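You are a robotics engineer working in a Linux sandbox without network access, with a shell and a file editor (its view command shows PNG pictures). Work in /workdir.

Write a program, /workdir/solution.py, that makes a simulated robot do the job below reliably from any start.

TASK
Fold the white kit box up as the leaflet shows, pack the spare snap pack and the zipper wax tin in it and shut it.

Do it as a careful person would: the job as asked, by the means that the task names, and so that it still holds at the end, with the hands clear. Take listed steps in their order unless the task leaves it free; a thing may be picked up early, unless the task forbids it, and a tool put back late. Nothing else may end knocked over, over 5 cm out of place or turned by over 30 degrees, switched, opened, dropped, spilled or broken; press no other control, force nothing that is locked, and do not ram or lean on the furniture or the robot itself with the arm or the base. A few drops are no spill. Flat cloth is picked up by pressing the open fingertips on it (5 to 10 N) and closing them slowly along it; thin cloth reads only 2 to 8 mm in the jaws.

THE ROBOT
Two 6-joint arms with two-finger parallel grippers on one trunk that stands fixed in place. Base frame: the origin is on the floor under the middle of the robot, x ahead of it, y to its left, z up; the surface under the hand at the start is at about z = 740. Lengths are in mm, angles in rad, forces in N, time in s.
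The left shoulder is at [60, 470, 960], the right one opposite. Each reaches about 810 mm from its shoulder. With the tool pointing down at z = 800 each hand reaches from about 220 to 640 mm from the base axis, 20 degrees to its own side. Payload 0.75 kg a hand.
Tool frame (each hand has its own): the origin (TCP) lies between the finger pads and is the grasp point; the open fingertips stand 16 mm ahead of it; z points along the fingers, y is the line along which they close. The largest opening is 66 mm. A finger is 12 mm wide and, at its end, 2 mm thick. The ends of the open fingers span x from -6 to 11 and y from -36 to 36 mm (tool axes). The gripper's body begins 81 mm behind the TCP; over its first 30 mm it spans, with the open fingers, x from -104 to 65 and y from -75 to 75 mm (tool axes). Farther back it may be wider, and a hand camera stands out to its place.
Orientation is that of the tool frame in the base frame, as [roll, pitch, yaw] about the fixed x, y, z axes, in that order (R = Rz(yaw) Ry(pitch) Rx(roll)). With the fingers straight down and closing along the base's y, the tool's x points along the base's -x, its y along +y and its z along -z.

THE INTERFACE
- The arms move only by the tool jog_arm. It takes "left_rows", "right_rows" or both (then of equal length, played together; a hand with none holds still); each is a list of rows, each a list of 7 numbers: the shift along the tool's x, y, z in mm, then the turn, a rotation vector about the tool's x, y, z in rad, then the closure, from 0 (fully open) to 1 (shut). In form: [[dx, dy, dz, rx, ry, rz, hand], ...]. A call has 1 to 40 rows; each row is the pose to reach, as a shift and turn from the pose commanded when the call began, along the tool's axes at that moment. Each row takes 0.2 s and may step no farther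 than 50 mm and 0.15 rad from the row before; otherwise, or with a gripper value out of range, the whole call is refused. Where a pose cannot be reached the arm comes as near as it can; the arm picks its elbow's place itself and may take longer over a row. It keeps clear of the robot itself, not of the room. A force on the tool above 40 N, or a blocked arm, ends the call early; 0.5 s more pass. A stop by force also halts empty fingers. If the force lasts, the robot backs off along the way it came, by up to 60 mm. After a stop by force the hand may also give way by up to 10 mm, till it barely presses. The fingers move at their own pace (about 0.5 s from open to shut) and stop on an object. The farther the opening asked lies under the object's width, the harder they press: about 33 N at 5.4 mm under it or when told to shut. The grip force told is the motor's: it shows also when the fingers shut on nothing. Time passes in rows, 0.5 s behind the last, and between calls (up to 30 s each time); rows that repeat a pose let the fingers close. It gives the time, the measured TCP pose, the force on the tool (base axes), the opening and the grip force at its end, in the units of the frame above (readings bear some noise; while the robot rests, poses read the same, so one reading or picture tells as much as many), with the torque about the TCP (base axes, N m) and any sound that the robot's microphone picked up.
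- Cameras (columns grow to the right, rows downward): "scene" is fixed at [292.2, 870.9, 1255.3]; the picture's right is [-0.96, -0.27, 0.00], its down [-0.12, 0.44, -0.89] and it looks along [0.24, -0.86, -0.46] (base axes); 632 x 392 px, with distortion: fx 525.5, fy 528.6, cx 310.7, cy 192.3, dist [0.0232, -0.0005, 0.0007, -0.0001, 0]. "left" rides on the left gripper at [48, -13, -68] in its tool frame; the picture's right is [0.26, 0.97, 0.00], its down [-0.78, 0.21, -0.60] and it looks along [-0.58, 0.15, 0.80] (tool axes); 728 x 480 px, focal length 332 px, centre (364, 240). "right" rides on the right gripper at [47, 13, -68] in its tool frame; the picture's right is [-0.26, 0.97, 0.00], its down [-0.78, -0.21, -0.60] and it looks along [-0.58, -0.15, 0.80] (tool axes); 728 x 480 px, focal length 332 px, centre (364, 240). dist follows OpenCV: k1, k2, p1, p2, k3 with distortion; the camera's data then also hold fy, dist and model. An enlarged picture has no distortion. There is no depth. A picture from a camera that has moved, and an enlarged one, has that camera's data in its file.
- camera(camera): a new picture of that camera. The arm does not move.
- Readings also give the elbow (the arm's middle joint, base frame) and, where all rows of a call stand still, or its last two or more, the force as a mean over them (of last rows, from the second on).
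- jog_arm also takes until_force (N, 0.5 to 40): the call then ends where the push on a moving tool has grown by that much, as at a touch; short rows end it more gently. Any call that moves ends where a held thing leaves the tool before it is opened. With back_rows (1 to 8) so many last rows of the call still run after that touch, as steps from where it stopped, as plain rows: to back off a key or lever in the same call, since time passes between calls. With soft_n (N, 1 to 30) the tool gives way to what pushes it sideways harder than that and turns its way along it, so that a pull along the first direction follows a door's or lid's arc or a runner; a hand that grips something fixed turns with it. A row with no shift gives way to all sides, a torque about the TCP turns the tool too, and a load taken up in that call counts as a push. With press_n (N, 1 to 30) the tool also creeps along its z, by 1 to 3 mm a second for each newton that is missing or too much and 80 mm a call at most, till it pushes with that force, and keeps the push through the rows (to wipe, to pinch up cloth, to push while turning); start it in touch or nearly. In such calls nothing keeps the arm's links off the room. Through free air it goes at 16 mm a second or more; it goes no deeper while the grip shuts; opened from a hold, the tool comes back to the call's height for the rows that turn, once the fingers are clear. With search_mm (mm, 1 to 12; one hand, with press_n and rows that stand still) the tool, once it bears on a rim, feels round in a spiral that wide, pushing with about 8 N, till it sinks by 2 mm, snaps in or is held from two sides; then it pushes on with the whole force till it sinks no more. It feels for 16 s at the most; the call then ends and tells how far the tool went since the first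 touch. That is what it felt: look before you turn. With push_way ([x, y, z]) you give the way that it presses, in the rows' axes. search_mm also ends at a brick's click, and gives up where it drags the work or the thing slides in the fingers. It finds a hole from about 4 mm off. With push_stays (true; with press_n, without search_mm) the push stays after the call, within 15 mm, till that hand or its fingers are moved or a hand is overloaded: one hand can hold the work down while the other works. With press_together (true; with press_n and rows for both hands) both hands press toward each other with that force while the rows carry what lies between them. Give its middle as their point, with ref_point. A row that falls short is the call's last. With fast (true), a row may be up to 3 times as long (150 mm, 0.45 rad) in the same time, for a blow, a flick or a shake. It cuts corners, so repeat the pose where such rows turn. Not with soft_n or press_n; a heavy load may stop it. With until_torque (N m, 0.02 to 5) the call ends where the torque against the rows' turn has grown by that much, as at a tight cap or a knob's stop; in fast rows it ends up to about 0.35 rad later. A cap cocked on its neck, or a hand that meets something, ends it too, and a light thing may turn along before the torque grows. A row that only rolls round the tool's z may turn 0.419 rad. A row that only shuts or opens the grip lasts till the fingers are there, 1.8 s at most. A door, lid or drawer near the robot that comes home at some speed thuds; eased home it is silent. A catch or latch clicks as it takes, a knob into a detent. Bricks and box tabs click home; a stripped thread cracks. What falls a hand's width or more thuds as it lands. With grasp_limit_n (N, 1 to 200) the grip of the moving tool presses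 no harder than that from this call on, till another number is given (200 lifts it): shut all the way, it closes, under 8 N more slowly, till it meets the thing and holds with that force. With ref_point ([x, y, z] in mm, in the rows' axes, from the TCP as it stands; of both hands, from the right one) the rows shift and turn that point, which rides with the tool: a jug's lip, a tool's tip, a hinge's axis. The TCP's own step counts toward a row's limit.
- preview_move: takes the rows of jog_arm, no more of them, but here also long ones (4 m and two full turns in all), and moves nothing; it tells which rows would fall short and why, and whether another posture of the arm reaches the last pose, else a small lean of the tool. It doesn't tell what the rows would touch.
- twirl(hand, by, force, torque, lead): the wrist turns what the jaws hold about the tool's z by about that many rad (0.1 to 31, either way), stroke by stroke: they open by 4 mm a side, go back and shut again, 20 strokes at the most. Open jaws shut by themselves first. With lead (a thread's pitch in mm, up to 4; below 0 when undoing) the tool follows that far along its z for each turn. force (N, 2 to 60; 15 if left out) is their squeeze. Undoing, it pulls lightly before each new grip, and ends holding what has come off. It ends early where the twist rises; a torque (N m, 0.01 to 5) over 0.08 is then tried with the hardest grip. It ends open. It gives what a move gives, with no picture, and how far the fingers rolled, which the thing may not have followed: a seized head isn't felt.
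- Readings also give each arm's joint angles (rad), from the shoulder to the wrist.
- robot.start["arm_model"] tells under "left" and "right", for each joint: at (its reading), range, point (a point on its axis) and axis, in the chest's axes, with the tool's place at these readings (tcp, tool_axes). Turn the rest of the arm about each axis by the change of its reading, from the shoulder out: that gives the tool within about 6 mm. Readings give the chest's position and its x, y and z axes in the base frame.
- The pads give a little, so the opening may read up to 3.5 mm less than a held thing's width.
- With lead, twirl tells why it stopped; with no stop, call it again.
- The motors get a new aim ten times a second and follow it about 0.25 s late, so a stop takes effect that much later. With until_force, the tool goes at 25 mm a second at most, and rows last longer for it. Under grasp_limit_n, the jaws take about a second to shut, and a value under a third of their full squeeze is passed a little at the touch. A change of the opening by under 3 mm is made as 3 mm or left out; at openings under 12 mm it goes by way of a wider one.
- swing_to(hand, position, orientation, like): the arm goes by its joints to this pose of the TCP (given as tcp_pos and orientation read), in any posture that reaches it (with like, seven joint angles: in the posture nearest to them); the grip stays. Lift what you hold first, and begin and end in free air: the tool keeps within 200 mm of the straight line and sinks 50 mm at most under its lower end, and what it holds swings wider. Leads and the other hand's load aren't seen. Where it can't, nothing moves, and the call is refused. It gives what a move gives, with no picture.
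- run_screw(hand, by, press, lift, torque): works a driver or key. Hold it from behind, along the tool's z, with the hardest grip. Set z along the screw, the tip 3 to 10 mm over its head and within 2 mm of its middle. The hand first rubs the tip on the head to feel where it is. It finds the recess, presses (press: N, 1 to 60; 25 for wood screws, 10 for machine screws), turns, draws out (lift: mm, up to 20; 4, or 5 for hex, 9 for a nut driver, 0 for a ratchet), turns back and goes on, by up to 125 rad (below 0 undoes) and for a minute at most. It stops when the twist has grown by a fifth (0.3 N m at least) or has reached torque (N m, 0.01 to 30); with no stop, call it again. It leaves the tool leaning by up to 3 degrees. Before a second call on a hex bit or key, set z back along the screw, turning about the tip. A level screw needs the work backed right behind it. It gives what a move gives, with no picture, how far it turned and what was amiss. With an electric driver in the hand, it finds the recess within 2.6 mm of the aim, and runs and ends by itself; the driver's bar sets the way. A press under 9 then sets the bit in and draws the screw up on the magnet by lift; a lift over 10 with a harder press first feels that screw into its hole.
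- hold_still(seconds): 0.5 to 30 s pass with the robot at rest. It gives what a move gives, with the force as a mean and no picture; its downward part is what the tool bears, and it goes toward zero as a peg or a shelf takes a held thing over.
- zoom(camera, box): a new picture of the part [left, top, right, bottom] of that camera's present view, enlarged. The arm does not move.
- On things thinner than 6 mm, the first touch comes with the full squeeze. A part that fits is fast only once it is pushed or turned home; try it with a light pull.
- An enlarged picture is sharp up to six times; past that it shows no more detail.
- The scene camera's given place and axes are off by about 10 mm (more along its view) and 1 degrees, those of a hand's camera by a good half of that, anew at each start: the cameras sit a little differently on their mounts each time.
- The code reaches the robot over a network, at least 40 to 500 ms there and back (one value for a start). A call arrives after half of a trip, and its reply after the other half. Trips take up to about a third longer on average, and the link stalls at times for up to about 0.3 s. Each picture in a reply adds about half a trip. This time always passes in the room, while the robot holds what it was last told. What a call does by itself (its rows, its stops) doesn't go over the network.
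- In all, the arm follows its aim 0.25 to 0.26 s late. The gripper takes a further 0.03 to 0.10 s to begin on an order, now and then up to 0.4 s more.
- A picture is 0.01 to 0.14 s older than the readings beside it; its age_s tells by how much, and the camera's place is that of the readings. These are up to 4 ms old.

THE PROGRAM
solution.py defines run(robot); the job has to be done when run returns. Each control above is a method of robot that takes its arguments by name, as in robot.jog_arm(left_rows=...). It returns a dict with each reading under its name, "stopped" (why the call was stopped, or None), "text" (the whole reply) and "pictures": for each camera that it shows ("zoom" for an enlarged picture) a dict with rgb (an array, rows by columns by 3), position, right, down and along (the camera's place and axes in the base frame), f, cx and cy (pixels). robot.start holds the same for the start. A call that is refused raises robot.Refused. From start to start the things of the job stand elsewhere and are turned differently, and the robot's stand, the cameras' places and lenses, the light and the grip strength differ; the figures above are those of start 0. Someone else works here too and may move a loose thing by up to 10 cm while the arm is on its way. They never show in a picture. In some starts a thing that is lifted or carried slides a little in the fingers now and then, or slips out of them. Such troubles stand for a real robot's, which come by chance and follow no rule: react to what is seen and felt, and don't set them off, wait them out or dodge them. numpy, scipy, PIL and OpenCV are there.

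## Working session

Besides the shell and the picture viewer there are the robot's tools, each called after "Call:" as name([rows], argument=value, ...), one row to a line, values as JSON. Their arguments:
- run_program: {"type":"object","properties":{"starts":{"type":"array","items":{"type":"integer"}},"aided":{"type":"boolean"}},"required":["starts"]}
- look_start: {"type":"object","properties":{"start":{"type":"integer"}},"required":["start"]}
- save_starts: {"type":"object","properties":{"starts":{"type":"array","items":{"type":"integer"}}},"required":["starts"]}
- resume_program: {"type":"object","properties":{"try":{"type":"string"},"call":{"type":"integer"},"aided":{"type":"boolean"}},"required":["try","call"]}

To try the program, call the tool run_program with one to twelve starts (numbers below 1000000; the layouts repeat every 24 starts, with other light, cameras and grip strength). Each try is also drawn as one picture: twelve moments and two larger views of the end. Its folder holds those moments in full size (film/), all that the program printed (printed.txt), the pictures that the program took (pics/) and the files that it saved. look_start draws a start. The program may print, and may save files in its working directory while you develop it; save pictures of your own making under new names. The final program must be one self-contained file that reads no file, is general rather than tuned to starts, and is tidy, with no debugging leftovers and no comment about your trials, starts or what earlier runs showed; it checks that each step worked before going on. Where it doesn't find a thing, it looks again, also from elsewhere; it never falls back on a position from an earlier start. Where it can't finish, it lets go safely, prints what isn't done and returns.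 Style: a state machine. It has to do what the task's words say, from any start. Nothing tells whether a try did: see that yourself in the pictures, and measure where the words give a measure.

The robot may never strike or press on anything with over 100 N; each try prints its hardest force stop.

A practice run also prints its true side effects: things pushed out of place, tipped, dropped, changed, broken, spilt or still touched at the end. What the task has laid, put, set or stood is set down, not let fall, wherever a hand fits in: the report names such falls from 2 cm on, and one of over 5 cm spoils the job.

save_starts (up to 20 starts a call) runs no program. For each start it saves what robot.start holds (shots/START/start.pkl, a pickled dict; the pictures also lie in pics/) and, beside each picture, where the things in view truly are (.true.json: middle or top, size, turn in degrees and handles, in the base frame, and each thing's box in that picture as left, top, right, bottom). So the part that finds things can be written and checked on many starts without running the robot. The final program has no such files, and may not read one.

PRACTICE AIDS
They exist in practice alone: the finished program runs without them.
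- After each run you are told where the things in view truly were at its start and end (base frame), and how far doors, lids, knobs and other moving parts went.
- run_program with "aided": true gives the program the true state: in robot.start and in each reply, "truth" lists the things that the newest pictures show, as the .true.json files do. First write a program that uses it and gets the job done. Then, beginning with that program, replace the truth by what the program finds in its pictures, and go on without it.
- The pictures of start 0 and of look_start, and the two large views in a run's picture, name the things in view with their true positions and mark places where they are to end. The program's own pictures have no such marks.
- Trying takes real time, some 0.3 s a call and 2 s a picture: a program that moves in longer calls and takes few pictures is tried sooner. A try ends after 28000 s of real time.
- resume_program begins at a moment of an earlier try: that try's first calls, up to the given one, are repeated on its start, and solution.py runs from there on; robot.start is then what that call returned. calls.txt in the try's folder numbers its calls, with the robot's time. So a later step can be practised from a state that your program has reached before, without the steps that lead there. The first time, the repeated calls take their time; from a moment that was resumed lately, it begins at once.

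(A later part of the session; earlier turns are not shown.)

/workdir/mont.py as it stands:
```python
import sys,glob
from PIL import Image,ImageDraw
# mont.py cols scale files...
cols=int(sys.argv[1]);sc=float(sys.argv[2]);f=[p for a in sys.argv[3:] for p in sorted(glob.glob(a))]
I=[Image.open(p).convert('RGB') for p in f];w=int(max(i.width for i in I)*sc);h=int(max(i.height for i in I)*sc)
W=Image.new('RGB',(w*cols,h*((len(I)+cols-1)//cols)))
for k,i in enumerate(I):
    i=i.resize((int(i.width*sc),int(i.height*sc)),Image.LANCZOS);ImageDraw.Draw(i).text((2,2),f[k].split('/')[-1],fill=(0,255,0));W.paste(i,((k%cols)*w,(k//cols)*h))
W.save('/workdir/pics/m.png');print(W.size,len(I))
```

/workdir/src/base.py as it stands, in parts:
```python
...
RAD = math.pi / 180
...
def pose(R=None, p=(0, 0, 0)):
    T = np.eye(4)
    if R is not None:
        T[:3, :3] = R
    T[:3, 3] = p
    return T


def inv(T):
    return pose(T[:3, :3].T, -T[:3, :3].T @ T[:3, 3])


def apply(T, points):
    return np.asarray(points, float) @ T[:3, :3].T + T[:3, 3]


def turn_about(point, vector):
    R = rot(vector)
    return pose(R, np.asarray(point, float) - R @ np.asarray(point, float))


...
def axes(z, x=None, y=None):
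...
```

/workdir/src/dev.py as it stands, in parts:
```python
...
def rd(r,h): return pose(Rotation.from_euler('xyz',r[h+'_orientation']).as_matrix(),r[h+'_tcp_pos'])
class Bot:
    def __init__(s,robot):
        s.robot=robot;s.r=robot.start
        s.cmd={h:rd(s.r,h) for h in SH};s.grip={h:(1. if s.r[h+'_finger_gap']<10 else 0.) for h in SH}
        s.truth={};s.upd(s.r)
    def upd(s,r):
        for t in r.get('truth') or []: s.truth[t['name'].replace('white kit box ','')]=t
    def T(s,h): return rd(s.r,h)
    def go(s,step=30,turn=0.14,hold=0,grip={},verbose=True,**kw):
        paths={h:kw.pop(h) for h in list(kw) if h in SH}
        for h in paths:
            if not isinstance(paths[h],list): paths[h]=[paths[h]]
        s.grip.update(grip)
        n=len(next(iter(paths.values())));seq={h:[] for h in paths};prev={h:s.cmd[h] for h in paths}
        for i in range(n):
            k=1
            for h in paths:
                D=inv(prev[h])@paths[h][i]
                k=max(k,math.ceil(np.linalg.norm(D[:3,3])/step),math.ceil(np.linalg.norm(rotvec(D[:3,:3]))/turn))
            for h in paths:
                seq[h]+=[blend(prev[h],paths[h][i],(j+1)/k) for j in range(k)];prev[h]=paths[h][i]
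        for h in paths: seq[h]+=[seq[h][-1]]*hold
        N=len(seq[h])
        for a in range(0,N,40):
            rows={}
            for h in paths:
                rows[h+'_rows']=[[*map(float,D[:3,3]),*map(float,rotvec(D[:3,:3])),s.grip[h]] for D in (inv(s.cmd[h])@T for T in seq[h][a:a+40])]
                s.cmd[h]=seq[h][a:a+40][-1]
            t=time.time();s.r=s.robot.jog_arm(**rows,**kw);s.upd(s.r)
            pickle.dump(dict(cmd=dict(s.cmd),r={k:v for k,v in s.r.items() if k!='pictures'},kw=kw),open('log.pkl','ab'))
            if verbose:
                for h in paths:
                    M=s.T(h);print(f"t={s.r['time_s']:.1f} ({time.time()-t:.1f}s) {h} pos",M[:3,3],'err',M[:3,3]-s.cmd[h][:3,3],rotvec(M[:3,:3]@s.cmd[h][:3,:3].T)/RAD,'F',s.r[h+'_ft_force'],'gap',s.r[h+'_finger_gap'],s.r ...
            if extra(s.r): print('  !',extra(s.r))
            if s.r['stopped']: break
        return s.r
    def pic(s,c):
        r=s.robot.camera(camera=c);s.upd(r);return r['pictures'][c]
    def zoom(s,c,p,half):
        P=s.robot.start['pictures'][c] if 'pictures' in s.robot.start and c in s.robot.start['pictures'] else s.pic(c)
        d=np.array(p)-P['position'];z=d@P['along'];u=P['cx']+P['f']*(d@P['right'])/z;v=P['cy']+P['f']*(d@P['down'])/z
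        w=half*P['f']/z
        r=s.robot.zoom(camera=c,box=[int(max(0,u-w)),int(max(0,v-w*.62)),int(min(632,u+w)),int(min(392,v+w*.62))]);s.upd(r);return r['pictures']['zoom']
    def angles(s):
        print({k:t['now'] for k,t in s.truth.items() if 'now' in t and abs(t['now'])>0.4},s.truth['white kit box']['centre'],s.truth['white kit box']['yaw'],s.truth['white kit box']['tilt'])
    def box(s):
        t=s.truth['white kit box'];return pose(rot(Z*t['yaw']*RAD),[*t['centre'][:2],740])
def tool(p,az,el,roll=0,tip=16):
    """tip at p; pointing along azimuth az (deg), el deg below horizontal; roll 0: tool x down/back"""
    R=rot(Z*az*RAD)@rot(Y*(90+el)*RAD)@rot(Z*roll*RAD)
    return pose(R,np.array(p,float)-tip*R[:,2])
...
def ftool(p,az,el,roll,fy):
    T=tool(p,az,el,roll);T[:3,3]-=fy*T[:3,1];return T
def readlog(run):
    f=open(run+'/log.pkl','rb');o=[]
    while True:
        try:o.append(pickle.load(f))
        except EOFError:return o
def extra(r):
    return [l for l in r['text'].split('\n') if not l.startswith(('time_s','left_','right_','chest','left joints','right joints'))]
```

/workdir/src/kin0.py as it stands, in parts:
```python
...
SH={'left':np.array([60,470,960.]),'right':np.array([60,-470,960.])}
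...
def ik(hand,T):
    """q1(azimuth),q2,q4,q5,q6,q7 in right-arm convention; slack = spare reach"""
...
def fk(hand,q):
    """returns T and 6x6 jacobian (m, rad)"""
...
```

```bash
cd /workdir; cat > t2.py <<'E'
import sys; sys.path.insert(0,'src')
from dev import *
from scipy.optimize import least_squares
np.set_printoptions(precision=2)
d0=pickle.load(open('shots/20/start.pkl','rb'))
for s in range(8):
    d=pickle.load(open(f'shots/{s}/start.pkl','rb'));print(d['left_orientation'],d['right_orientation'],d['left_tcp_pos'],d['right_tcp_pos'])
L=sum([readlog('runs/'+r) for r in ['010_start20','011_start20','012_start20','009_start20','008_start20']],[])+readlog('runs/013_start20')[:12]
for h in SH:
    C0=rd(d0,h)
    D=[]
    for l in L:
        r=l['r'];q,_=ik(h,rd(r,h));T,J=fk(h,q);D.append((q,J.T@np.r_[r[h+'_ft_force'],r[h+'_torque']],l['cmd'][h]))
    def errs(x):
        G=pose(np.diag([-1.,1,-1]),C0[:3,3]+x[:3])@inv(C0)
        return np.array([q-ik(h,G@c)[0] for q,t,c in D])
    t=np.array([d[1] for d in D])
    def res(x): return (errs(x)*x[3:9]-t).ravel()
    s=least_squares(res,np.r_[0,0,0,100,200,200,50,50,10.],loss='soft_l1',f_scale=.3);print(h,s.x,res(s.x).reshape(-1,6).std(0))
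    if h=='left':
        e=errs(s.x)
        for i in range(30,45): print((e[i]*1000).round(),t[i])
E
python3 t2.py
```

```text
[3.129, -0.009, 3.14] [-3.133, -0.005, 3.141] [348.3, 63.2, 998.8] [307.2, -176.9, 1070.3]
[3.131, -0.009, 3.138] [-3.136, -0.007, -3.141] [354.3, 9.8, 1014.5] [343.2, -321.5, 1043.8]
[3.131, -0.007, 3.14] [-3.135, -0.009, -3.14] [338.5, 105.4, 1027.7] [368.3, -198.9, 1037.8]
[3.129, -0.007, 3.14] [-3.136, -0.008, -3.14] [288.1, 29.0, 1051.1] [390.0, -293.3, 982.1]
[3.131, -0.007, 3.138] [-3.137, -0.012, -3.141] [346.3, 73.4, 1041.1] [464.6, -312.9, 1003.0]
[3.131, -0.005, 3.14] [-3.136, -0.007, 3.14] [288.5, 29.7, 1039.9] [321.3, -268.1, 1064.6]
[3.128, -0.007, 3.14] [-3.14, -0.007, -3.14] [287.1, 41.0, 1039.3] [409.8, -348.5, 1034.3]
[3.131, -0.007, 3.14] [-3.14, -0.012, -3.14] [345.3, 80.2, 1037.6] [423.3, -404.0, 1042.0]
left [ -0.25   0.18   0.4  128.74  80.2  191.91  64.24  25.17   3.2 ] [0.65 1.17 1.11 0.56 1.38 0.11]
[  3. -12. -12. -15.  22.  11.] [-0.27 -1.26 -1.26  0.1  -0.34 -0.07]
[  3. -15.  -6. -13.  14.  20.] [-0.   -1.68 -1.38  0.31 -0.21 -0.02]
[  2. -14.  -3. -12.  12.  18.] [ 0.22 -1.35 -0.68  0.2   0.17 -0.02]
[  3. -18.   4. -11.  10.  18.] [ 0.04 -0.99 -0.53  0.12  0.12 -0.01]
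[ -9. -21.  13.  -9.  10.  10.] [-0.31 -0.59  2.65 -0.51  1.89  0.06]
[-17. -23.  16. -11.   9.  11.] [-2.03 -1.14  2.26 -0.85  1.74  0.02]
[-23. -19.  14. -15.   7.   8.] [-2.84 -1.29  2.1  -0.97  1.51  0.05]
[-27. -10.  13. -20.   3.   7.] [-3.19  0.81  3.37 -1.41  1.46  0.01]
[-27.   6.  11. -19.   3.   6.] [-3.3   1.8   3.11 -1.39  0.89  0.04]
[-24.  23.   6. -17.   4.   8.] [-3.68  1.71  0.99 -1.14 -0.59  0.  ]
[-22.  33.   4. -18.   5.  10.] [-3.73  1.89  0.13 -1.   -1.23  0.01]
[ -1.  30.   4. -10.   8.  11.] [-0.17  1.9   0.64 -0.29 -0.36 -0.04]
[-2. 27. 13. -3.  5.  6.] [ 0.56  2.64  1.77 -0.3   0.24  0.01]
[-2. 25. 11. -3.  6.  7.] [ 0.16  2.43  1.89 -0.41  0.41 -0.01]
[  7.  28.  -6. -11.  10.  20.] [-1.53  0.09 -2.78  0.14 -2.21 -0.  ]
right [ -0.79  -1.97   2.57 165.63 328.44 261.58 -12.47 115.98   0.67] [0.41 1.01 0.9  0.51 0.71 0.07]
```

```bash
cd /workdir; python3 - <<'E'
s=open('src/dev.py').read()
s=s.replace("s.cmd={h:rd(s.r,h) for h in SH};","s.cmd={h:rd(s.r,h) for h in SH}\n        if s.r['time_s']<.1:\n            for h in SH: s.cmd[h][:3,:3]=np.diag([-1.,1,-1])\n        ")
s=s.replace("            if s.r['stopped']: break","            if s.r['stopped']:\n                for h in paths: s.cmd[h]=s.T(h)\n                break")
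s=s.replace("'chest','left joints'","'chest','stops so far','left joints'")
s=s.replace("    def pic(s,c):","""    def settle(s,h,T,n=2,zgain=1):
        s.go(**{h:T},verbose=False)
        for i in range(n):
            M=s.T(h);C=s.cmd[h].copy();C[:3,3]+=(T[:3,3]-M[:3,3])*[1,1,zgain];C[:3,:3]=T[:3,:3]@M[:3,:3].T@C[:3,:3];s.go(**{h:C},verbose=False)
    def pic(s,c):""")
open('src/dev.py','w').write(s)
E
cat > solution.py <<'E'
import sys; sys.path.insert(0,'/workdir/src')
from dev import *
from hand0 import *
def run(robot):
    b=Bot(robot);h='left'
    b.go(right=tool([400,-170,850],70,70,0),left=tool([355,40,850],-90,80,0),verbose=False)
    def look(tag):
        b.zoom('scene',[360,40,760],80);b.pic('right');M=b.T(h);g=b.r['left_finger_gap']/2+1
        print(tag,apply(M,[[2,-g,16],[2,g,16]]).ravel(),b.r['left_finger_gap'],b.r['left_finger_force'],b.r['left_ft_force'],end='');b.angles()
    for lim,fast in ((8,False),(8,True),(15,True)):
        b.pic('right');B=b.box();ax=B[:3,1]
        P=apply(B,[-113,30,1.4]);T=turn_about(P,-ax*2.4*RAD)@pose(axes(-Z,x=ax),P+Z*16)
        b.go(left=pose(None,Z*40)@T,grip=dict(left=0),verbose=False)
        b.settle(h,pose(None,Z*10)@T,2,0)
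        b.go(left=pose(None,-Z*32)@b.cmd[h],verbose=False);look('down')
        b.go(left=b.cmd[h],hold=4,grip=dict(left=1),grasp_limit_n=lim,verbose=False);look('shut')
        M=b.T(h);g=b.r['left_finger_gap']/2+1;tips=apply(M,[[2,-g,16],[2,g,16]]);I=tips[np.argmax(tips[:,0])]
        C=b.cmd[h];D=C@inv(M)
        b.go(left=[pose(None,C[:3,3]-M[:3,3])@turn_about(I,ax*a*RAD)@pose(C[:3,:3],M[:3,3]) for a in (24,)],verbose=False,turn=.44 if fast else .14,step=100,fast=fast);look('roll')
        if b.truth['left side']['now']>10: break
        b.go(left=pose(None,Z*50)@b.cmd[h],grip=dict(left=0),verbose=False)
E
```

```text
(no output)
```

Call:
run_program(starts=[20], aided=true)

```text
start 20: the program ran to its end; ended at 51 s after 46 calls; force stops 0; side effects: none; picture: runs/014_start20/film.png
truly, at the start (base frame, mm): white kit box middle [463.0, 6.0, 741.0], turned 1.0 degrees; spare snap pack middle [494.0, -266.0, 749.0], turned 61.0 degrees; white kit box inside top [463.0, 8.0, 743.0], turned 1.0 degrees; zipper wax tin middle [401.0, -258.0, 749.0], turned 152.0 degrees; white kit box left back ear middle [347.0, 97.0, 741.0], turned to 0.0 degrees (shut 90.0, open 0.0); white kit box left side middle [349.0, 4.0, 741.0], turned to 0.0 degrees (shut 90.0, open 0.0); white kit box left lid wing middle [357.0, 190.0, 741.0], turned to 0.0 degrees (shut 90.0, open 0.0); white kit box back wall middle [461.0, 100.0, 741.0], turned to -0.0 degrees (shut 90.0, open 0.0); white kit box lid middle [460.0, 189.0, 741.0], turned to 0.0 degrees (shut 90.0, open 0.0); white kit box left front ear middle [351.0, -89.0, 741.0], turned to -0.0 degrees (shut 90.0, open 0.0); white kit box inner wall middle [466.0, -150.0, 741.0], turned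 to -0.0 degrees (shut 90.0, open 0.0); white kit box front wall middle [465.0, -88.0, 741.0], turned to -0.0 degrees (shut 90.0, open 0.0); white kit box lid flap middle [458.0, 274.0, 741.0], turned to 0.0 degrees (shut 90.0, open 0.0); white kit box wall top middle [465.0, -119.0, 741.0], turned to -0.0 degrees (shut 90.0, open 0.0); white kit box right back ear middle [575.0, 100.0, 741.0], turned to 0.0 degrees (shut 90.0, open 0.0); white kit box right lid wing middle [562.0, 194.0, 741.0], turned to 0.0 degrees (shut 90.0, open 0.0)
truly, at the end (base frame, mm): white kit box middle [456.0, -4.0, 742.0], turned 0.0 degrees; spare snap pack middle [494.0, -266.0, 749.0], turned 61.0 degrees; white kit box inside top [456.0, -3.0, 743.0], turned 0.0 degrees; zipper wax tin middle [401.0, -258.0, 749.0], turned 152.0 degrees; white kit box left side middle [342.0, -4.0, 742.0], turned to 0.0 degrees (shut 90.0, open 0.0); white kit box left back ear middle [343.0, 88.0, 742.0], turned to 0.1 degrees (shut 90.0, open 0.0); white kit box left front ear middle [342.0, -97.0, 742.0], turned to 0.0 degrees (shut 90.0, open 0.0); white kit box back wall middle [457.0, 90.0, 742.0], turned to 0.0 degrees (shut 90.0, open 0.0); white kit box inner wall middle [456.0, -160.0, 742.0], turned to 0.0 degrees (shut 90.0, open 0.0); white kit box wall top middle [456.0, -130.0, 742.0], turned to -0.0 degrees (shut 90.0, open 0.0); white kit box front wall middle [456.0, -99.0, 742.0], turned to 0.0 degrees (shut 90.0, open 0.0); white kit box left lid wing middle [354.0, 182.0, 742.0], turned to 0.0 degrees (shut 90.0, open 0.0); white kit box lid middle [457.0, 179.0, 742.0], turned to -0.0 degrees (shut 90.0, open 0.0); white kit box right front ear middle [570.0, -97.0, 742.0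], turned to 0.0 degrees (shut 90.0, open 0.0); white kit box right side middle [571.0, -4.0, 742.0], turned to 0.0 degrees (shut 90.0, open 0.0); white kit box right back ear middle [571.0, 88.0, 742.0], turned to 0.1 degrees (shut 90.0, open 0.0)
truly, parts that move: white kit box left back ear turns from 90 (shut) to 0 (open) degrees: 0 at the start, 0 to 0.1 on the way, 0.1 at the end; white kit box left side turns from 90 (shut) to 0 (open) degrees: 0 at the start, 0 to 0.4 on the way, 0 at the end; white kit box left lid wing turns from 90 (shut) to 0 (open) degrees: 0 at the start, 0 to 0 on the way, 0 at the end; white kit box back wall turns from 90 (shut) to 0 (open) degrees: -0 at the start, -0 to -0 on the way, 0 at the end; white kit box lid turns from 90 (shut) to 0 (open) degrees: 0 at the start, 0 to 0 on the way, -0 at the end; white kit box left front ear turns from 90 (shut) to 0 (open) degrees: -0 at the start, -0 to -0 on the way, 0 at the end; white kit box inner wall turns from 90 (shut) to 0 (open) degrees: -0 at the start, -0 to -0 on the way, 0 at the end; white kit box front wall turns from 90 (shut) to 0 (open) degrees: -0 at the start, -0 to -0 on the way, 0 at the end
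down [317.9  33.1 738.8 385.   35.2 742.2] 65.2 0.2 [-6.7, 11.1, 19.3]{} [465.0, 4.0, 742.0] 1.0 0
shut [324.7  32.5 738.7 385.2  34.4 742.1] 58.6 6.6 [-1.6, 3.9, 20.0]{} [465.0, 4.0, 741.0] 2.0 0
roll [336.1  36.1 755.6 379.6  37.4 739.4] 44.4 0.1 [-3.9, 9.1, 12.2]{} [458.0, 4.0, 742.0] 1.0 0
down [311.7  30.3 738.5 378.4  32.2 742.2] 64.8 0.1 [-4.5, 6.0, 18.0]{} [458.0, 2.0, 741.0] 1.0 0
shut [317.7  30.2 738.5 378.4  31.7 742.3] 58.8 6.5 [-2.4, 5.1, 17.4]{} [458.0, 2.0, 741.0] 1.0 0
roll [332.5  34.1 754.4 372.8  34.8 739.4] 41.0 0.1 [5.3, -3.1, 6.8]{} [452.0, 2.0, 742.0] 1.0 0
down [308.1  27.9 738.5 375.   30.1 742.3] 65.0 0.1 [-5.1, 7.8, 19.2]{} [455.0, 1.0, 741.0] 1.0 0
shut [314.5  27.2 738.4 374.3  28.9 742.2] 58.0 13.5 [-3.4, 6.5, 17.9]{} [455.0, 0.0, 741.0] 2.0 0
roll [332.7  30.5 748.3 356.7  31.1 739.3] 23.6 0.6 [-1.3, 3.0, 4.8]{} [440.0, 0.0, 741.0] 1.0 0
```

```bash
cd /workdir; R=$(ls -d runs/* | tail -1); python3 mont.py 3 0.7 "$R/pics/*zoom.png"
```

```text
(1326, 816) 9
```

View /workdir/pics/m.png

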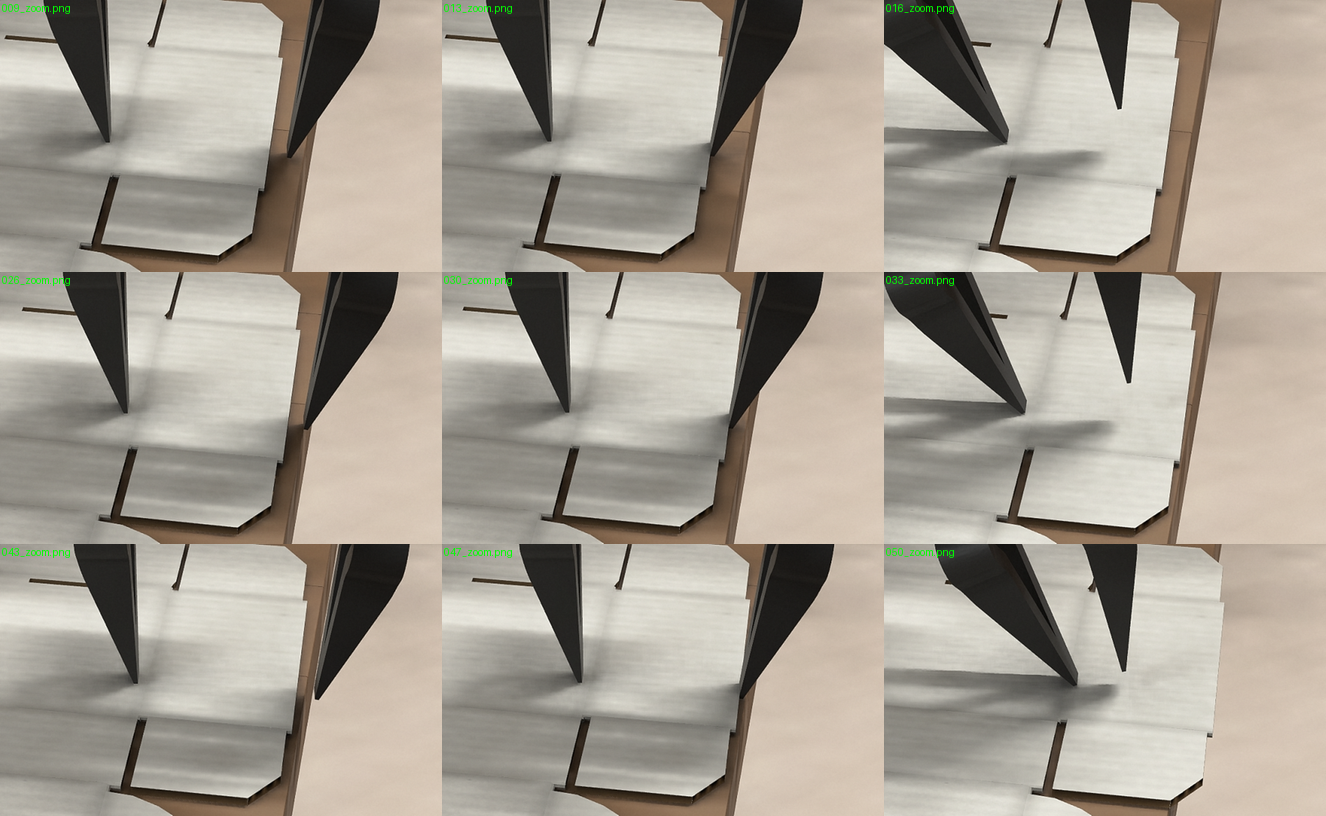

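```bash
cd /workdir; cat > solution.py <<'E'
import sys; sys.path.insert(0,'/workdir/src')
from dev import *
from hand0 import *
def run(robot):
    b=Bot(robot);h='left'
    def R(x,z,y=0): return tool([x,y,z],70,53,0)
    b.go(right=R(490,800,15),left=ftool([268,20,830],0,72,90,-34),grip=dict(right=1),verbose=False)
    b.go(right=R(490,728,15),verbose=False);b.go(right=R(436,728,15),verbose=False,step=15);b.pic('right');b.angles()
    b.go(right=R(440,800,15),verbose=False);b.go(right=R(490,800,15),verbose=False);b.go(right=R(490,725,15),verbose=False)
    def L(x,z,pic=False,el=72):
        b.go(left=ftool([x,20,z],0,el,90,-34),verbose=False)
        if pic: 
            b.zoom('scene',[320,0,760],100);b.pic('right')
            print((x,z),apply(b.T('left'),[0,-34,16]),b.r['left_ft_force'],end=' ');b.angles()
    L(268,712,1);L(290,712,1);L(302,725,1);L(304,745,1);L(306,760,1);L(310,775,1);L(320,785,1);L(270,785,1)
    L(275,760);L(330,785,1);L(345,790,1);L(280,790,1);L(340,790);L(360,790,1);L(280,790,1)
E
```

```text
(no output)
```

Call:
run_program(starts=[20], aided=true)

```text
start 20: the program ran to its end; ended at 31 s after 48 calls; force stops 1, the hardest at 40 N; side effects: wj kit box is still touched; picture: runs/015_start20/film.png
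truly, at the start (base frame, mm): white kit box middle [463.0, 6.0, 741.0], turned 1.0 degrees; spare snap pack middle [494.0, -266.0, 749.0], turned 61.0 degrees; white kit box inside top [463.0, 8.0, 743.0], turned 1.0 degrees; zipper wax tin middle [401.0, -258.0, 749.0], turned 152.0 degrees; white kit box left back ear middle [347.0, 97.0, 741.0], turned to 0.0 degrees (shut 90.0, open 0.0); white kit box left side middle [349.0, 4.0, 741.0], turned to 0.0 degrees (shut 90.0, open 0.0); white kit box left lid wing middle [357.0, 190.0, 741.0], turned to 0.0 degrees (shut 90.0, open 0.0); white kit box back wall middle [461.0, 100.0, 741.0], turned to -0.0 degrees (shut 90.0, open 0.0); white kit box lid middle [460.0, 189.0, 741.0], turned to 0.0 degrees (shut 90.0, open 0.0); white kit box left front ear middle [351.0, -89.0, 741.0], turned to -0.0 degrees (shut 90.0, open 0.0); white kit box inner wall middle [466.0, -150.0, 741.0], turned to -0.0 degrees (shut 90.0, open 0.0); white kit box front wall middle [465.0, -88.0, 741.0], turned to -0.0 degrees (shut 90.0, open 0.0); white kit box lid flap middle [458.0, 274.0, 741.0], turned to 0.0 degrees (shut 90.0, open 0.0); white kit box wall top middle [465.0, -119.0, 741.0], turned to -0.0 degrees (shut 90.0, open 0.0); white kit box right back ear middle [575.0, 100.0, 741.0], turned to 0.0 degrees (shut 90.0, open 0.0); white kit box right lid wing middle [562.0, 194.0, 741.0], turned to 0.0 degrees (shut 90.0, open 0.0)
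truly, at the end (base frame, mm): white kit box middle [434.0, 11.0, 742.0], turned 0.0 degrees; spare snap pack middle [494.0, -266.0, 749.0], turned 61.0 degrees; white kit box inside top [434.0, 13.0, 743.0], turned 0.0 degrees; zipper wax tin middle [401.0, -258.0, 749.0], turned 152.0 degrees; white kit box left side middle [320.0, 11.0, 746.0], turned to 8.4 degrees (shut 90.0, open 0.0); white kit box right side middle [548.0, 12.0, 742.0], turned to 1.1 degrees (shut 90.0, open 0.0); white kit box left back ear middle [320.0, 103.0, 745.0], turned to -0.1 degrees (shut 90.0, open 0.0); white kit box right back ear middle [548.0, 104.0, 742.0], turned to 0.0 degrees (shut 90.0, open 0.0); white kit box right front ear middle [548.0, -81.0, 742.0], turned to 0.0 degrees (shut 90.0, open 0.0); white kit box back wall middle [434.0, 105.0, 741.0], turned to -0.0 degrees (shut 90.0, open 0.0); white kit box front wall middle [434.0, -83.0, 742.0], turned to 0.4 degrees (shut 90.0, open 0.0); white kit box left front ear middle [321.0, -82.0, 745.0], turned to -0.1 degrees (shut 90.0, open 0.0); white kit box wall top middle [435.0, -114.0, 742.0], turned to -0.0 degrees (shut 90.0, open 0.0); white kit box inner wall middle [435.0, -144.0, 742.0], turned to -0.0 degrees (shut 90.0, open 0.0); white kit box left lid wing middle [331.0, 197.0, 742.0], turned to 0.0 degrees (shut 90.0, open 0.0); white kit box right lid wing middle [536.0, 198.0, 742.0], turned to 0.8 degrees (shut 90.0, open 0.0)
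truly, parts that move: white kit box left back ear turns from 90 (shut) to 0 (open) degrees: 0 at the start, -0.1 to 0.1 on the way, -0.1 at the end; white kit box left side turns from 90 (shut) to 0 (open) degrees: 0 at the start, 0 to 27.6 on the way, 8.4 at the end; white kit box left lid wing turns from 90 (shut) to 0 (open) degrees: 0 at the start, 0 to 0 on the way, 0 at the end; white kit box back wall turns from 90 (shut) to 0 (open) degrees: -0 at the start, -0 to 1 on the way, -0 at the end; white kit box lid turns from 90 (shut) to 0 (open) degrees: 0 at the start, 0 to 0 on the way, 0 at the end; white kit box left front ear turns from 90 (shut) to 0 (open) degrees: -0 at the start, -0.1 to -0 on the way, -0.1 at the end; white kit box inner wall turns from 90 (shut) to 0 (open) degrees: -0 at the start, -0 to -0 on the way, -0 at the end; white kit box front wall turns from 90 (shut) to 0 (open) degrees: -0 at the start, -0 to 0.7 on the way, 0.4 at the end
{} [433.0, 7.0, 741.0] -1.0 0
(268, 712) [269.1  20.1 723.1] [-3.9, 6.9, 11.0] {} [430.0, 12.0, 741.0] -1.0 0
(290, 712) [281.3  15.6 723.3] [-8.3, 9.4, 11.6] {} [431.0, 12.0, 741.0] -1.0 0
(302, 725) [296.6  21.8 725.8] [-6.1, 8.8, 1.1] {'left side': 0.9} [431.0, 12.0, 741.0] -1.0 0
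(304, 745) [296.4  28.8 727. ] [-2.0, 0.7, -4.9] {'left side': 1.3} [431.0, 12.0, 741.0] -1.0 0
(306, 760) [296.5  29.9 739.4] [-2.6, 0.3, -5.8] {'left side': 10.4} [431.0, 12.0, 742.0] -1.0 0
(310, 775) [298.5  31.  752.7] [-3.4, 1.3, -5.8] {'left side': 13.8, 'back wall': 0.9, 'front wall': 0.5, 'right lid wing': 0.5, 'right side': 3.0} [432.0, 13.0, 746.0] -1.0 3
(320, 785) [304.1  27.  763.7] [-7.2, 2.3, -5.4] {'left side': 27.6, 'back wall': 0.8, 'front wall': 0.7, 'right lid wing': 0.7, 'right side': 2.9} [433.0, 11.0, 746.0] 0.0 3
  ! ['stopped in row 2 (right hand): the force on the tool passed its limit at 40 N (the readings are from after the stop); the commanded pose is now the measured one']
(270, 785) [296.6  27.7 774.8] [-3.2, 8.2, 1.3] {'left side': 8.4, 'right lid wing': 0.8, 'right side': 1.1} [434.0, 11.0, 742.0] 0.0 0
(330, 785) [329.9  20.7 784.3] [-4.5, 10.2, 0.8] {'left side': 8.4, 'right lid wing': 0.8, 'right side': 1.1} [434.0, 11.0, 742.0] 0.0 0
(345, 790) [345.3  20.2 789.5] [-4.3, 9.6, 0.7] {'left side': 8.4, 'right lid wing': 0.8, 'right side': 1.1} [434.0, 11.0, 742.0] 0.0 0
(280, 790) [282.8  23.  772.5] [4.5, -9.7, -2.9] {'left side': 8.4, 'right lid wing': 0.8, 'right side': 1.1} [434.0, 11.0, 742.0] 0.0 0
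(360, 790) [360.6  19.2 787.7] [-5.4, 10.2, 0.8] {'left side': 8.4, 'right lid wing': 0.8, 'right side': 1.1} [434.0, 11.0, 742.0] 0.0 0
(280, 790) [281.7  22.7 772. ] [5.0, -8.8, -2.4] {'left side': 8.4, 'right lid wing': 0.8, 'right side': 1.1} [434.0, 11.0, 742.0] 0.0 0
```

```bash
cd /workdir; R=$(ls -d runs/* | tail -1); python3 mont.py 4 0.7 "$R/pics/*zoom.png"
```

```text
(1768, 1088) 13
```

View /workdir/pics/m.png

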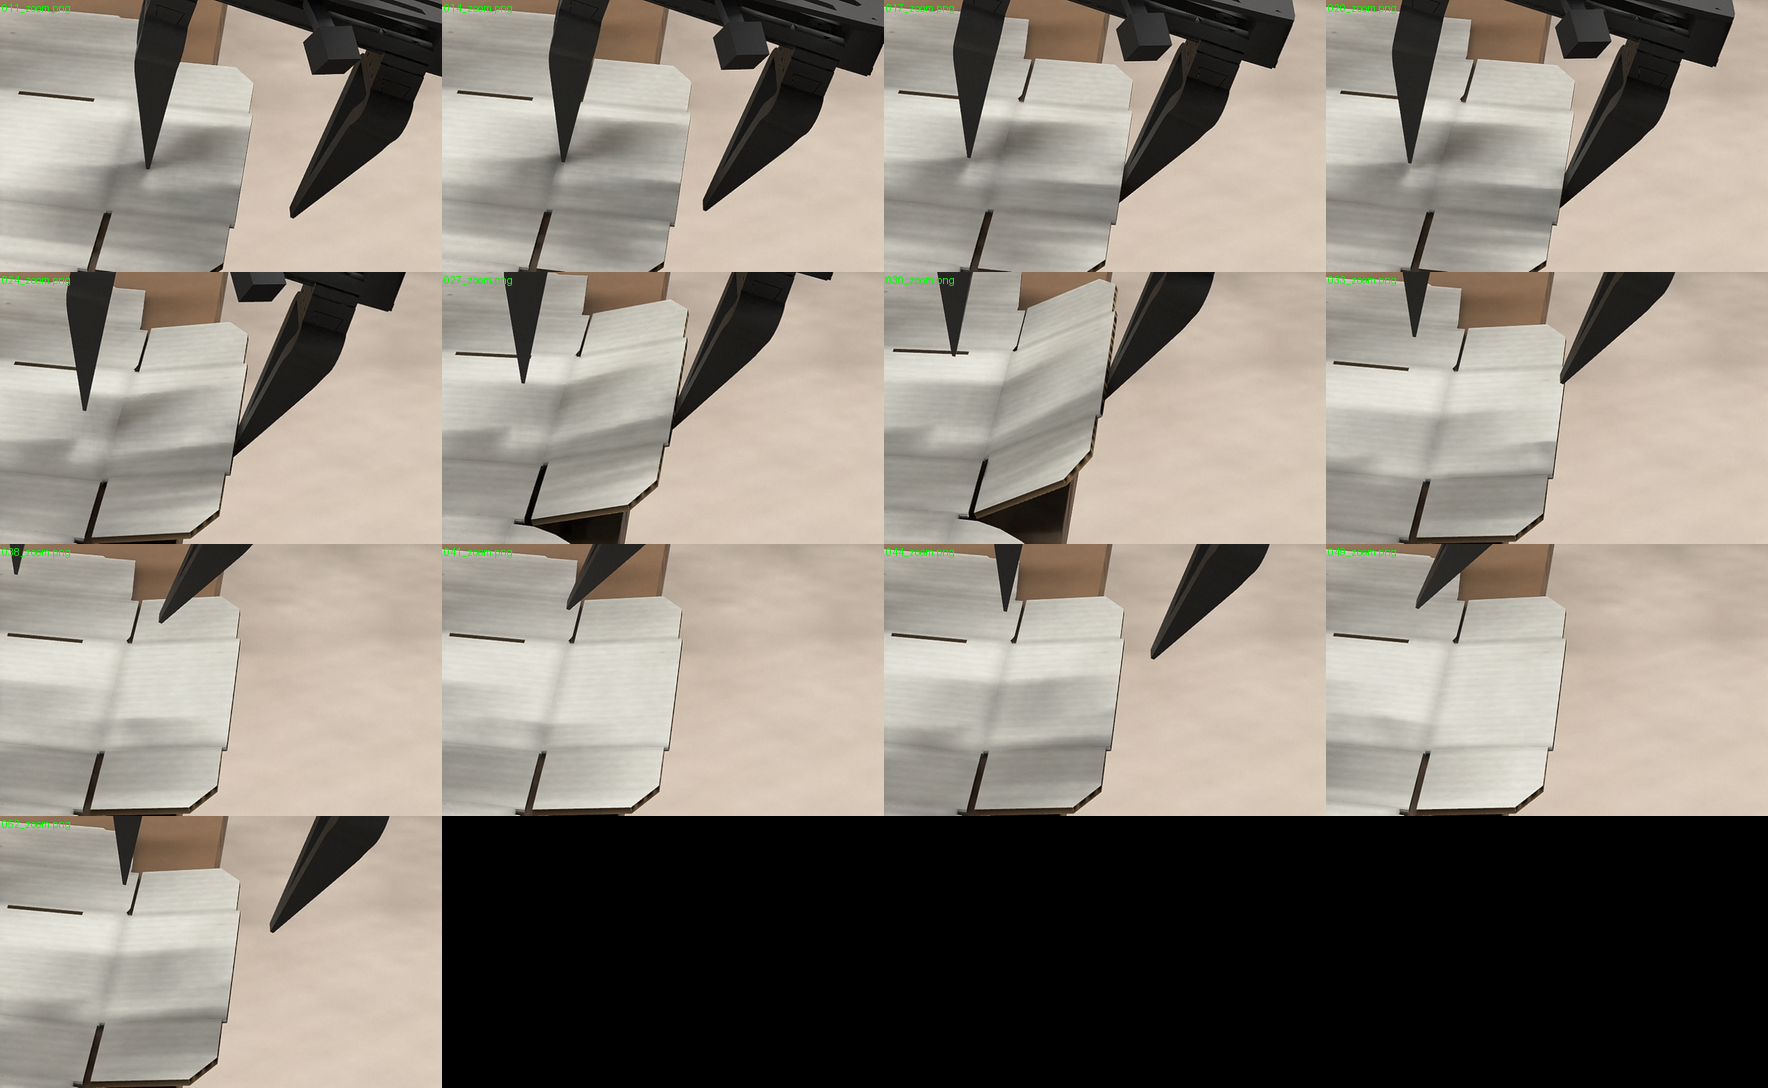

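```bash
cd /workdir; cat > solution.py <<'E'
import sys; sys.path.insert(0,'/workdir/src')
from dev import *
from hand0 import *
def run(robot):
    b=Bot(robot);h='left'
    def R(x,z,y=0): return tool([x,y,z],70,53,0)
    b.go(left=ftool([290,120,880],0,72,90,-34),verbose=False)
    b.go(right=R(450,800,-10),verbose=False);b.go(right=R(450,728,-10),verbose=False);b.go(right=R(490,728,80),verbose=False,step=15)
    b.go(right=R(490,800,70),verbose=False);b.go(right=tool([430,-200,850],70,70,0),verbose=False)
    def look(tag):
        b.zoom('scene',[380,100,770],120);b.pic('right');print(tag,b.r['left_finger_gap'],b.r['left_ft_force'],end=' ');b.angles()
    b.pic('right');b.angles();B=b.box()
    def L(u,z,el=55): 
        b.go(left=B@ftool([u,0,z],0,el,90,-34),verbose=False)
    L(-150,60);L(-150,-7);look('down');L(-125,-7);look('in');L(-120,25);look('up');L(-115,40);look('up');L(-110,55);look('up');L(-110,65);look('up')
E
```

```text
(no output)
```

Call:
resume_program(try="015_start20", call=48, aided=true)

```text
start 20: the program ran to its end; ended at 53 s after 32 calls; force stops 1, the hardest at 40 N; side effects: none; picture: runs/016_start20/film.png
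truly, at the start (base frame, mm): white kit box middle [463.0, 6.0, 741.0], turned 1.0 degrees; spare snap pack middle [494.0, -266.0, 749.0], turned 61.0 degrees; white kit box inside top [463.0, 8.0, 743.0], turned 1.0 degrees; zipper wax tin middle [401.0, -258.0, 749.0], turned 152.0 degrees; white kit box left back ear middle [347.0, 97.0, 741.0], turned to 0.0 degrees (shut 90.0, open 0.0); white kit box left side middle [349.0, 4.0, 741.0], turned to 0.0 degrees (shut 90.0, open 0.0); white kit box left lid wing middle [357.0, 190.0, 741.0], turned to 0.0 degrees (shut 90.0, open 0.0); white kit box back wall middle [461.0, 100.0, 741.0], turned to -0.0 degrees (shut 90.0, open 0.0); white kit box lid middle [460.0, 189.0, 741.0], turned to 0.0 degrees (shut 90.0, open 0.0); white kit box left front ear middle [351.0, -89.0, 741.0], turned to -0.0 degrees (shut 90.0, open 0.0); white kit box inner wall middle [466.0, -150.0, 741.0], turned to -0.0 degrees (shut 90.0, open 0.0); white kit box front wall middle [465.0, -88.0, 741.0], turned to -0.0 degrees (shut 90.0, open 0.0); white kit box lid flap middle [458.0, 274.0, 741.0], turned to 0.0 degrees (shut 90.0, open 0.0); white kit box wall top middle [465.0, -119.0, 741.0], turned to -0.0 degrees (shut 90.0, open 0.0); white kit box right back ear middle [575.0, 100.0, 741.0], turned to 0.0 degrees (shut 90.0, open 0.0); white kit box right lid wing middle [562.0, 194.0, 741.0], turned to 0.0 degrees (shut 90.0, open 0.0)
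truly, at the end (base frame, mm): white kit box middle [483.0, 94.0, 742.0], turned 2.0 degrees; spare snap pack middle [494.0, -266.0, 749.0], turned 61.0 degrees; white kit box inside top [483.0, 96.0, 743.0], turned 2.0 degrees; zipper wax tin middle [401.0, -258.0, 749.0], turned 152.0 degrees; white kit box left side middle [369.0, 89.0, 745.0], turned to 8.3 degrees (shut 90.0, open 0.0); white kit box left back ear middle [365.0, 182.0, 745.0], turned to -0.2 degrees (shut 90.0, open 0.0); white kit box left front ear middle [373.0, -3.0, 745.0], turned to -0.2 degrees (shut 90.0, open 0.0); white kit box back wall middle [479.0, 188.0, 742.0], turned to 0.0 degrees (shut 90.0, open 0.0); white kit box front wall middle [486.0, 0.0, 742.0], turned to 0.1 degrees (shut 90.0, open 0.0); white kit box wall top middle [488.0, -31.0, 742.0], turned to -0.0 degrees (shut 90.0, open 0.0); white kit box inner wall middle [489.0, -62.0, 742.0], turned to -0.0 degrees (shut 90.0, open 0.0); white kit box left lid wing middle [373.0, 276.0, 742.0], turned to 0.0 degrees (shut 90.0, open 0.0); white kit box lid middle [475.0, 277.0, 742.0], turned to -0.1 degrees (shut 90.0, open 0.0); white kit box right side middle [597.0, 98.0, 742.0], turned to 0.9 degrees (shut 90.0, open 0.0); white kit box right back ear middle [593.0, 191.0, 742.0], turned to 0.0 degrees (shut 90.0, open 0.0); white kit box right front ear middle [600.0, 6.0, 742.0], turned to 0.0 degrees (shut 90.0, open 0.0)
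truly, parts that move: white kit box left back ear turns from 90 (shut) to 0 (open) degrees: 0 at the start, -0.2 to 0.1 on the way, -0.2 at the end; white kit box left side turns from 90 (shut) to 0 (open) degrees: 0 at the start, 0 to 27.6 on the way, 8.3 at the end; white kit box left lid wing turns from 90 (shut) to 0 (open) degrees: 0 at the start, 0 to 0 on the way, 0 at the end; white kit box back wall turns from 90 (shut) to 0 (open) degrees: -0 at the start, -0 to 1 on the way, 0 at the end; white kit box lid turns from 90 (shut) to 0 (open) degrees: 0 at the start, -0.1 to 0 on the way, -0.1 at the end; white kit box left front ear turns from 90 (shut) to 0 (open) degrees: -0 at the start, -0.2 to -0 on the way, -0.2 at the end; white kit box inner wall turns from 90 (shut) to 0 (open) degrees: -0 at the start, -0 to -0 on the way, -0 at the end; white kit box front wall turns from 90 (shut) to 0 (open) degrees: -0 at the start, -0 to 0.7 on the way, 0.1 at the end
{'left side': 8.4, 'right side': 0.9, 'right lid wing': 0.8} [470.0, 92.0, 742.0] 2.0 0
down 66.0 [-2.8, 6.1, 2.1] {'left side': 8.4, 'right side': 0.9, 'right lid wing': 0.8} [470.0, 92.0, 742.0] 2.0 0
in 66.0 [-3.5, 6.2, 2.5] {'left side': 8.4, 'right side': 0.9, 'right lid wing': 0.8} [481.0, 93.0, 742.0] 2.0 0
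up 66.0 [-1.7, 1.2, -3.3] {'left side': 8.3, 'right side': 0.9, 'right lid wing': 0.8} [483.0, 94.0, 742.0] 2.0 0
up 66.0 [-0.7, 2.0, -4.2] {'left side': 8.3, 'right side': 0.9, 'right lid wing': 0.8} [483.0, 94.0, 742.0] 2.0 0
up 66.0 [-0.4, 0.6, -4.8] {'left side': 8.3, 'right side': 0.9, 'right lid wing': 0.8} [483.0, 94.0, 742.0] 2.0 0
up 66.0 [-0.8, 0.3, -4.6] {'left side': 8.3, 'right side': 0.9, 'right lid wing': 0.8} [483.0, 94.0, 742.0] 2.0 0
```

```bash
cd /workdir; R=$(ls -d runs/* | tail -1); python3 mont.py 3 0.7 "$R/pics/*zoom.png"
```

```text
(1326, 544) 6
```

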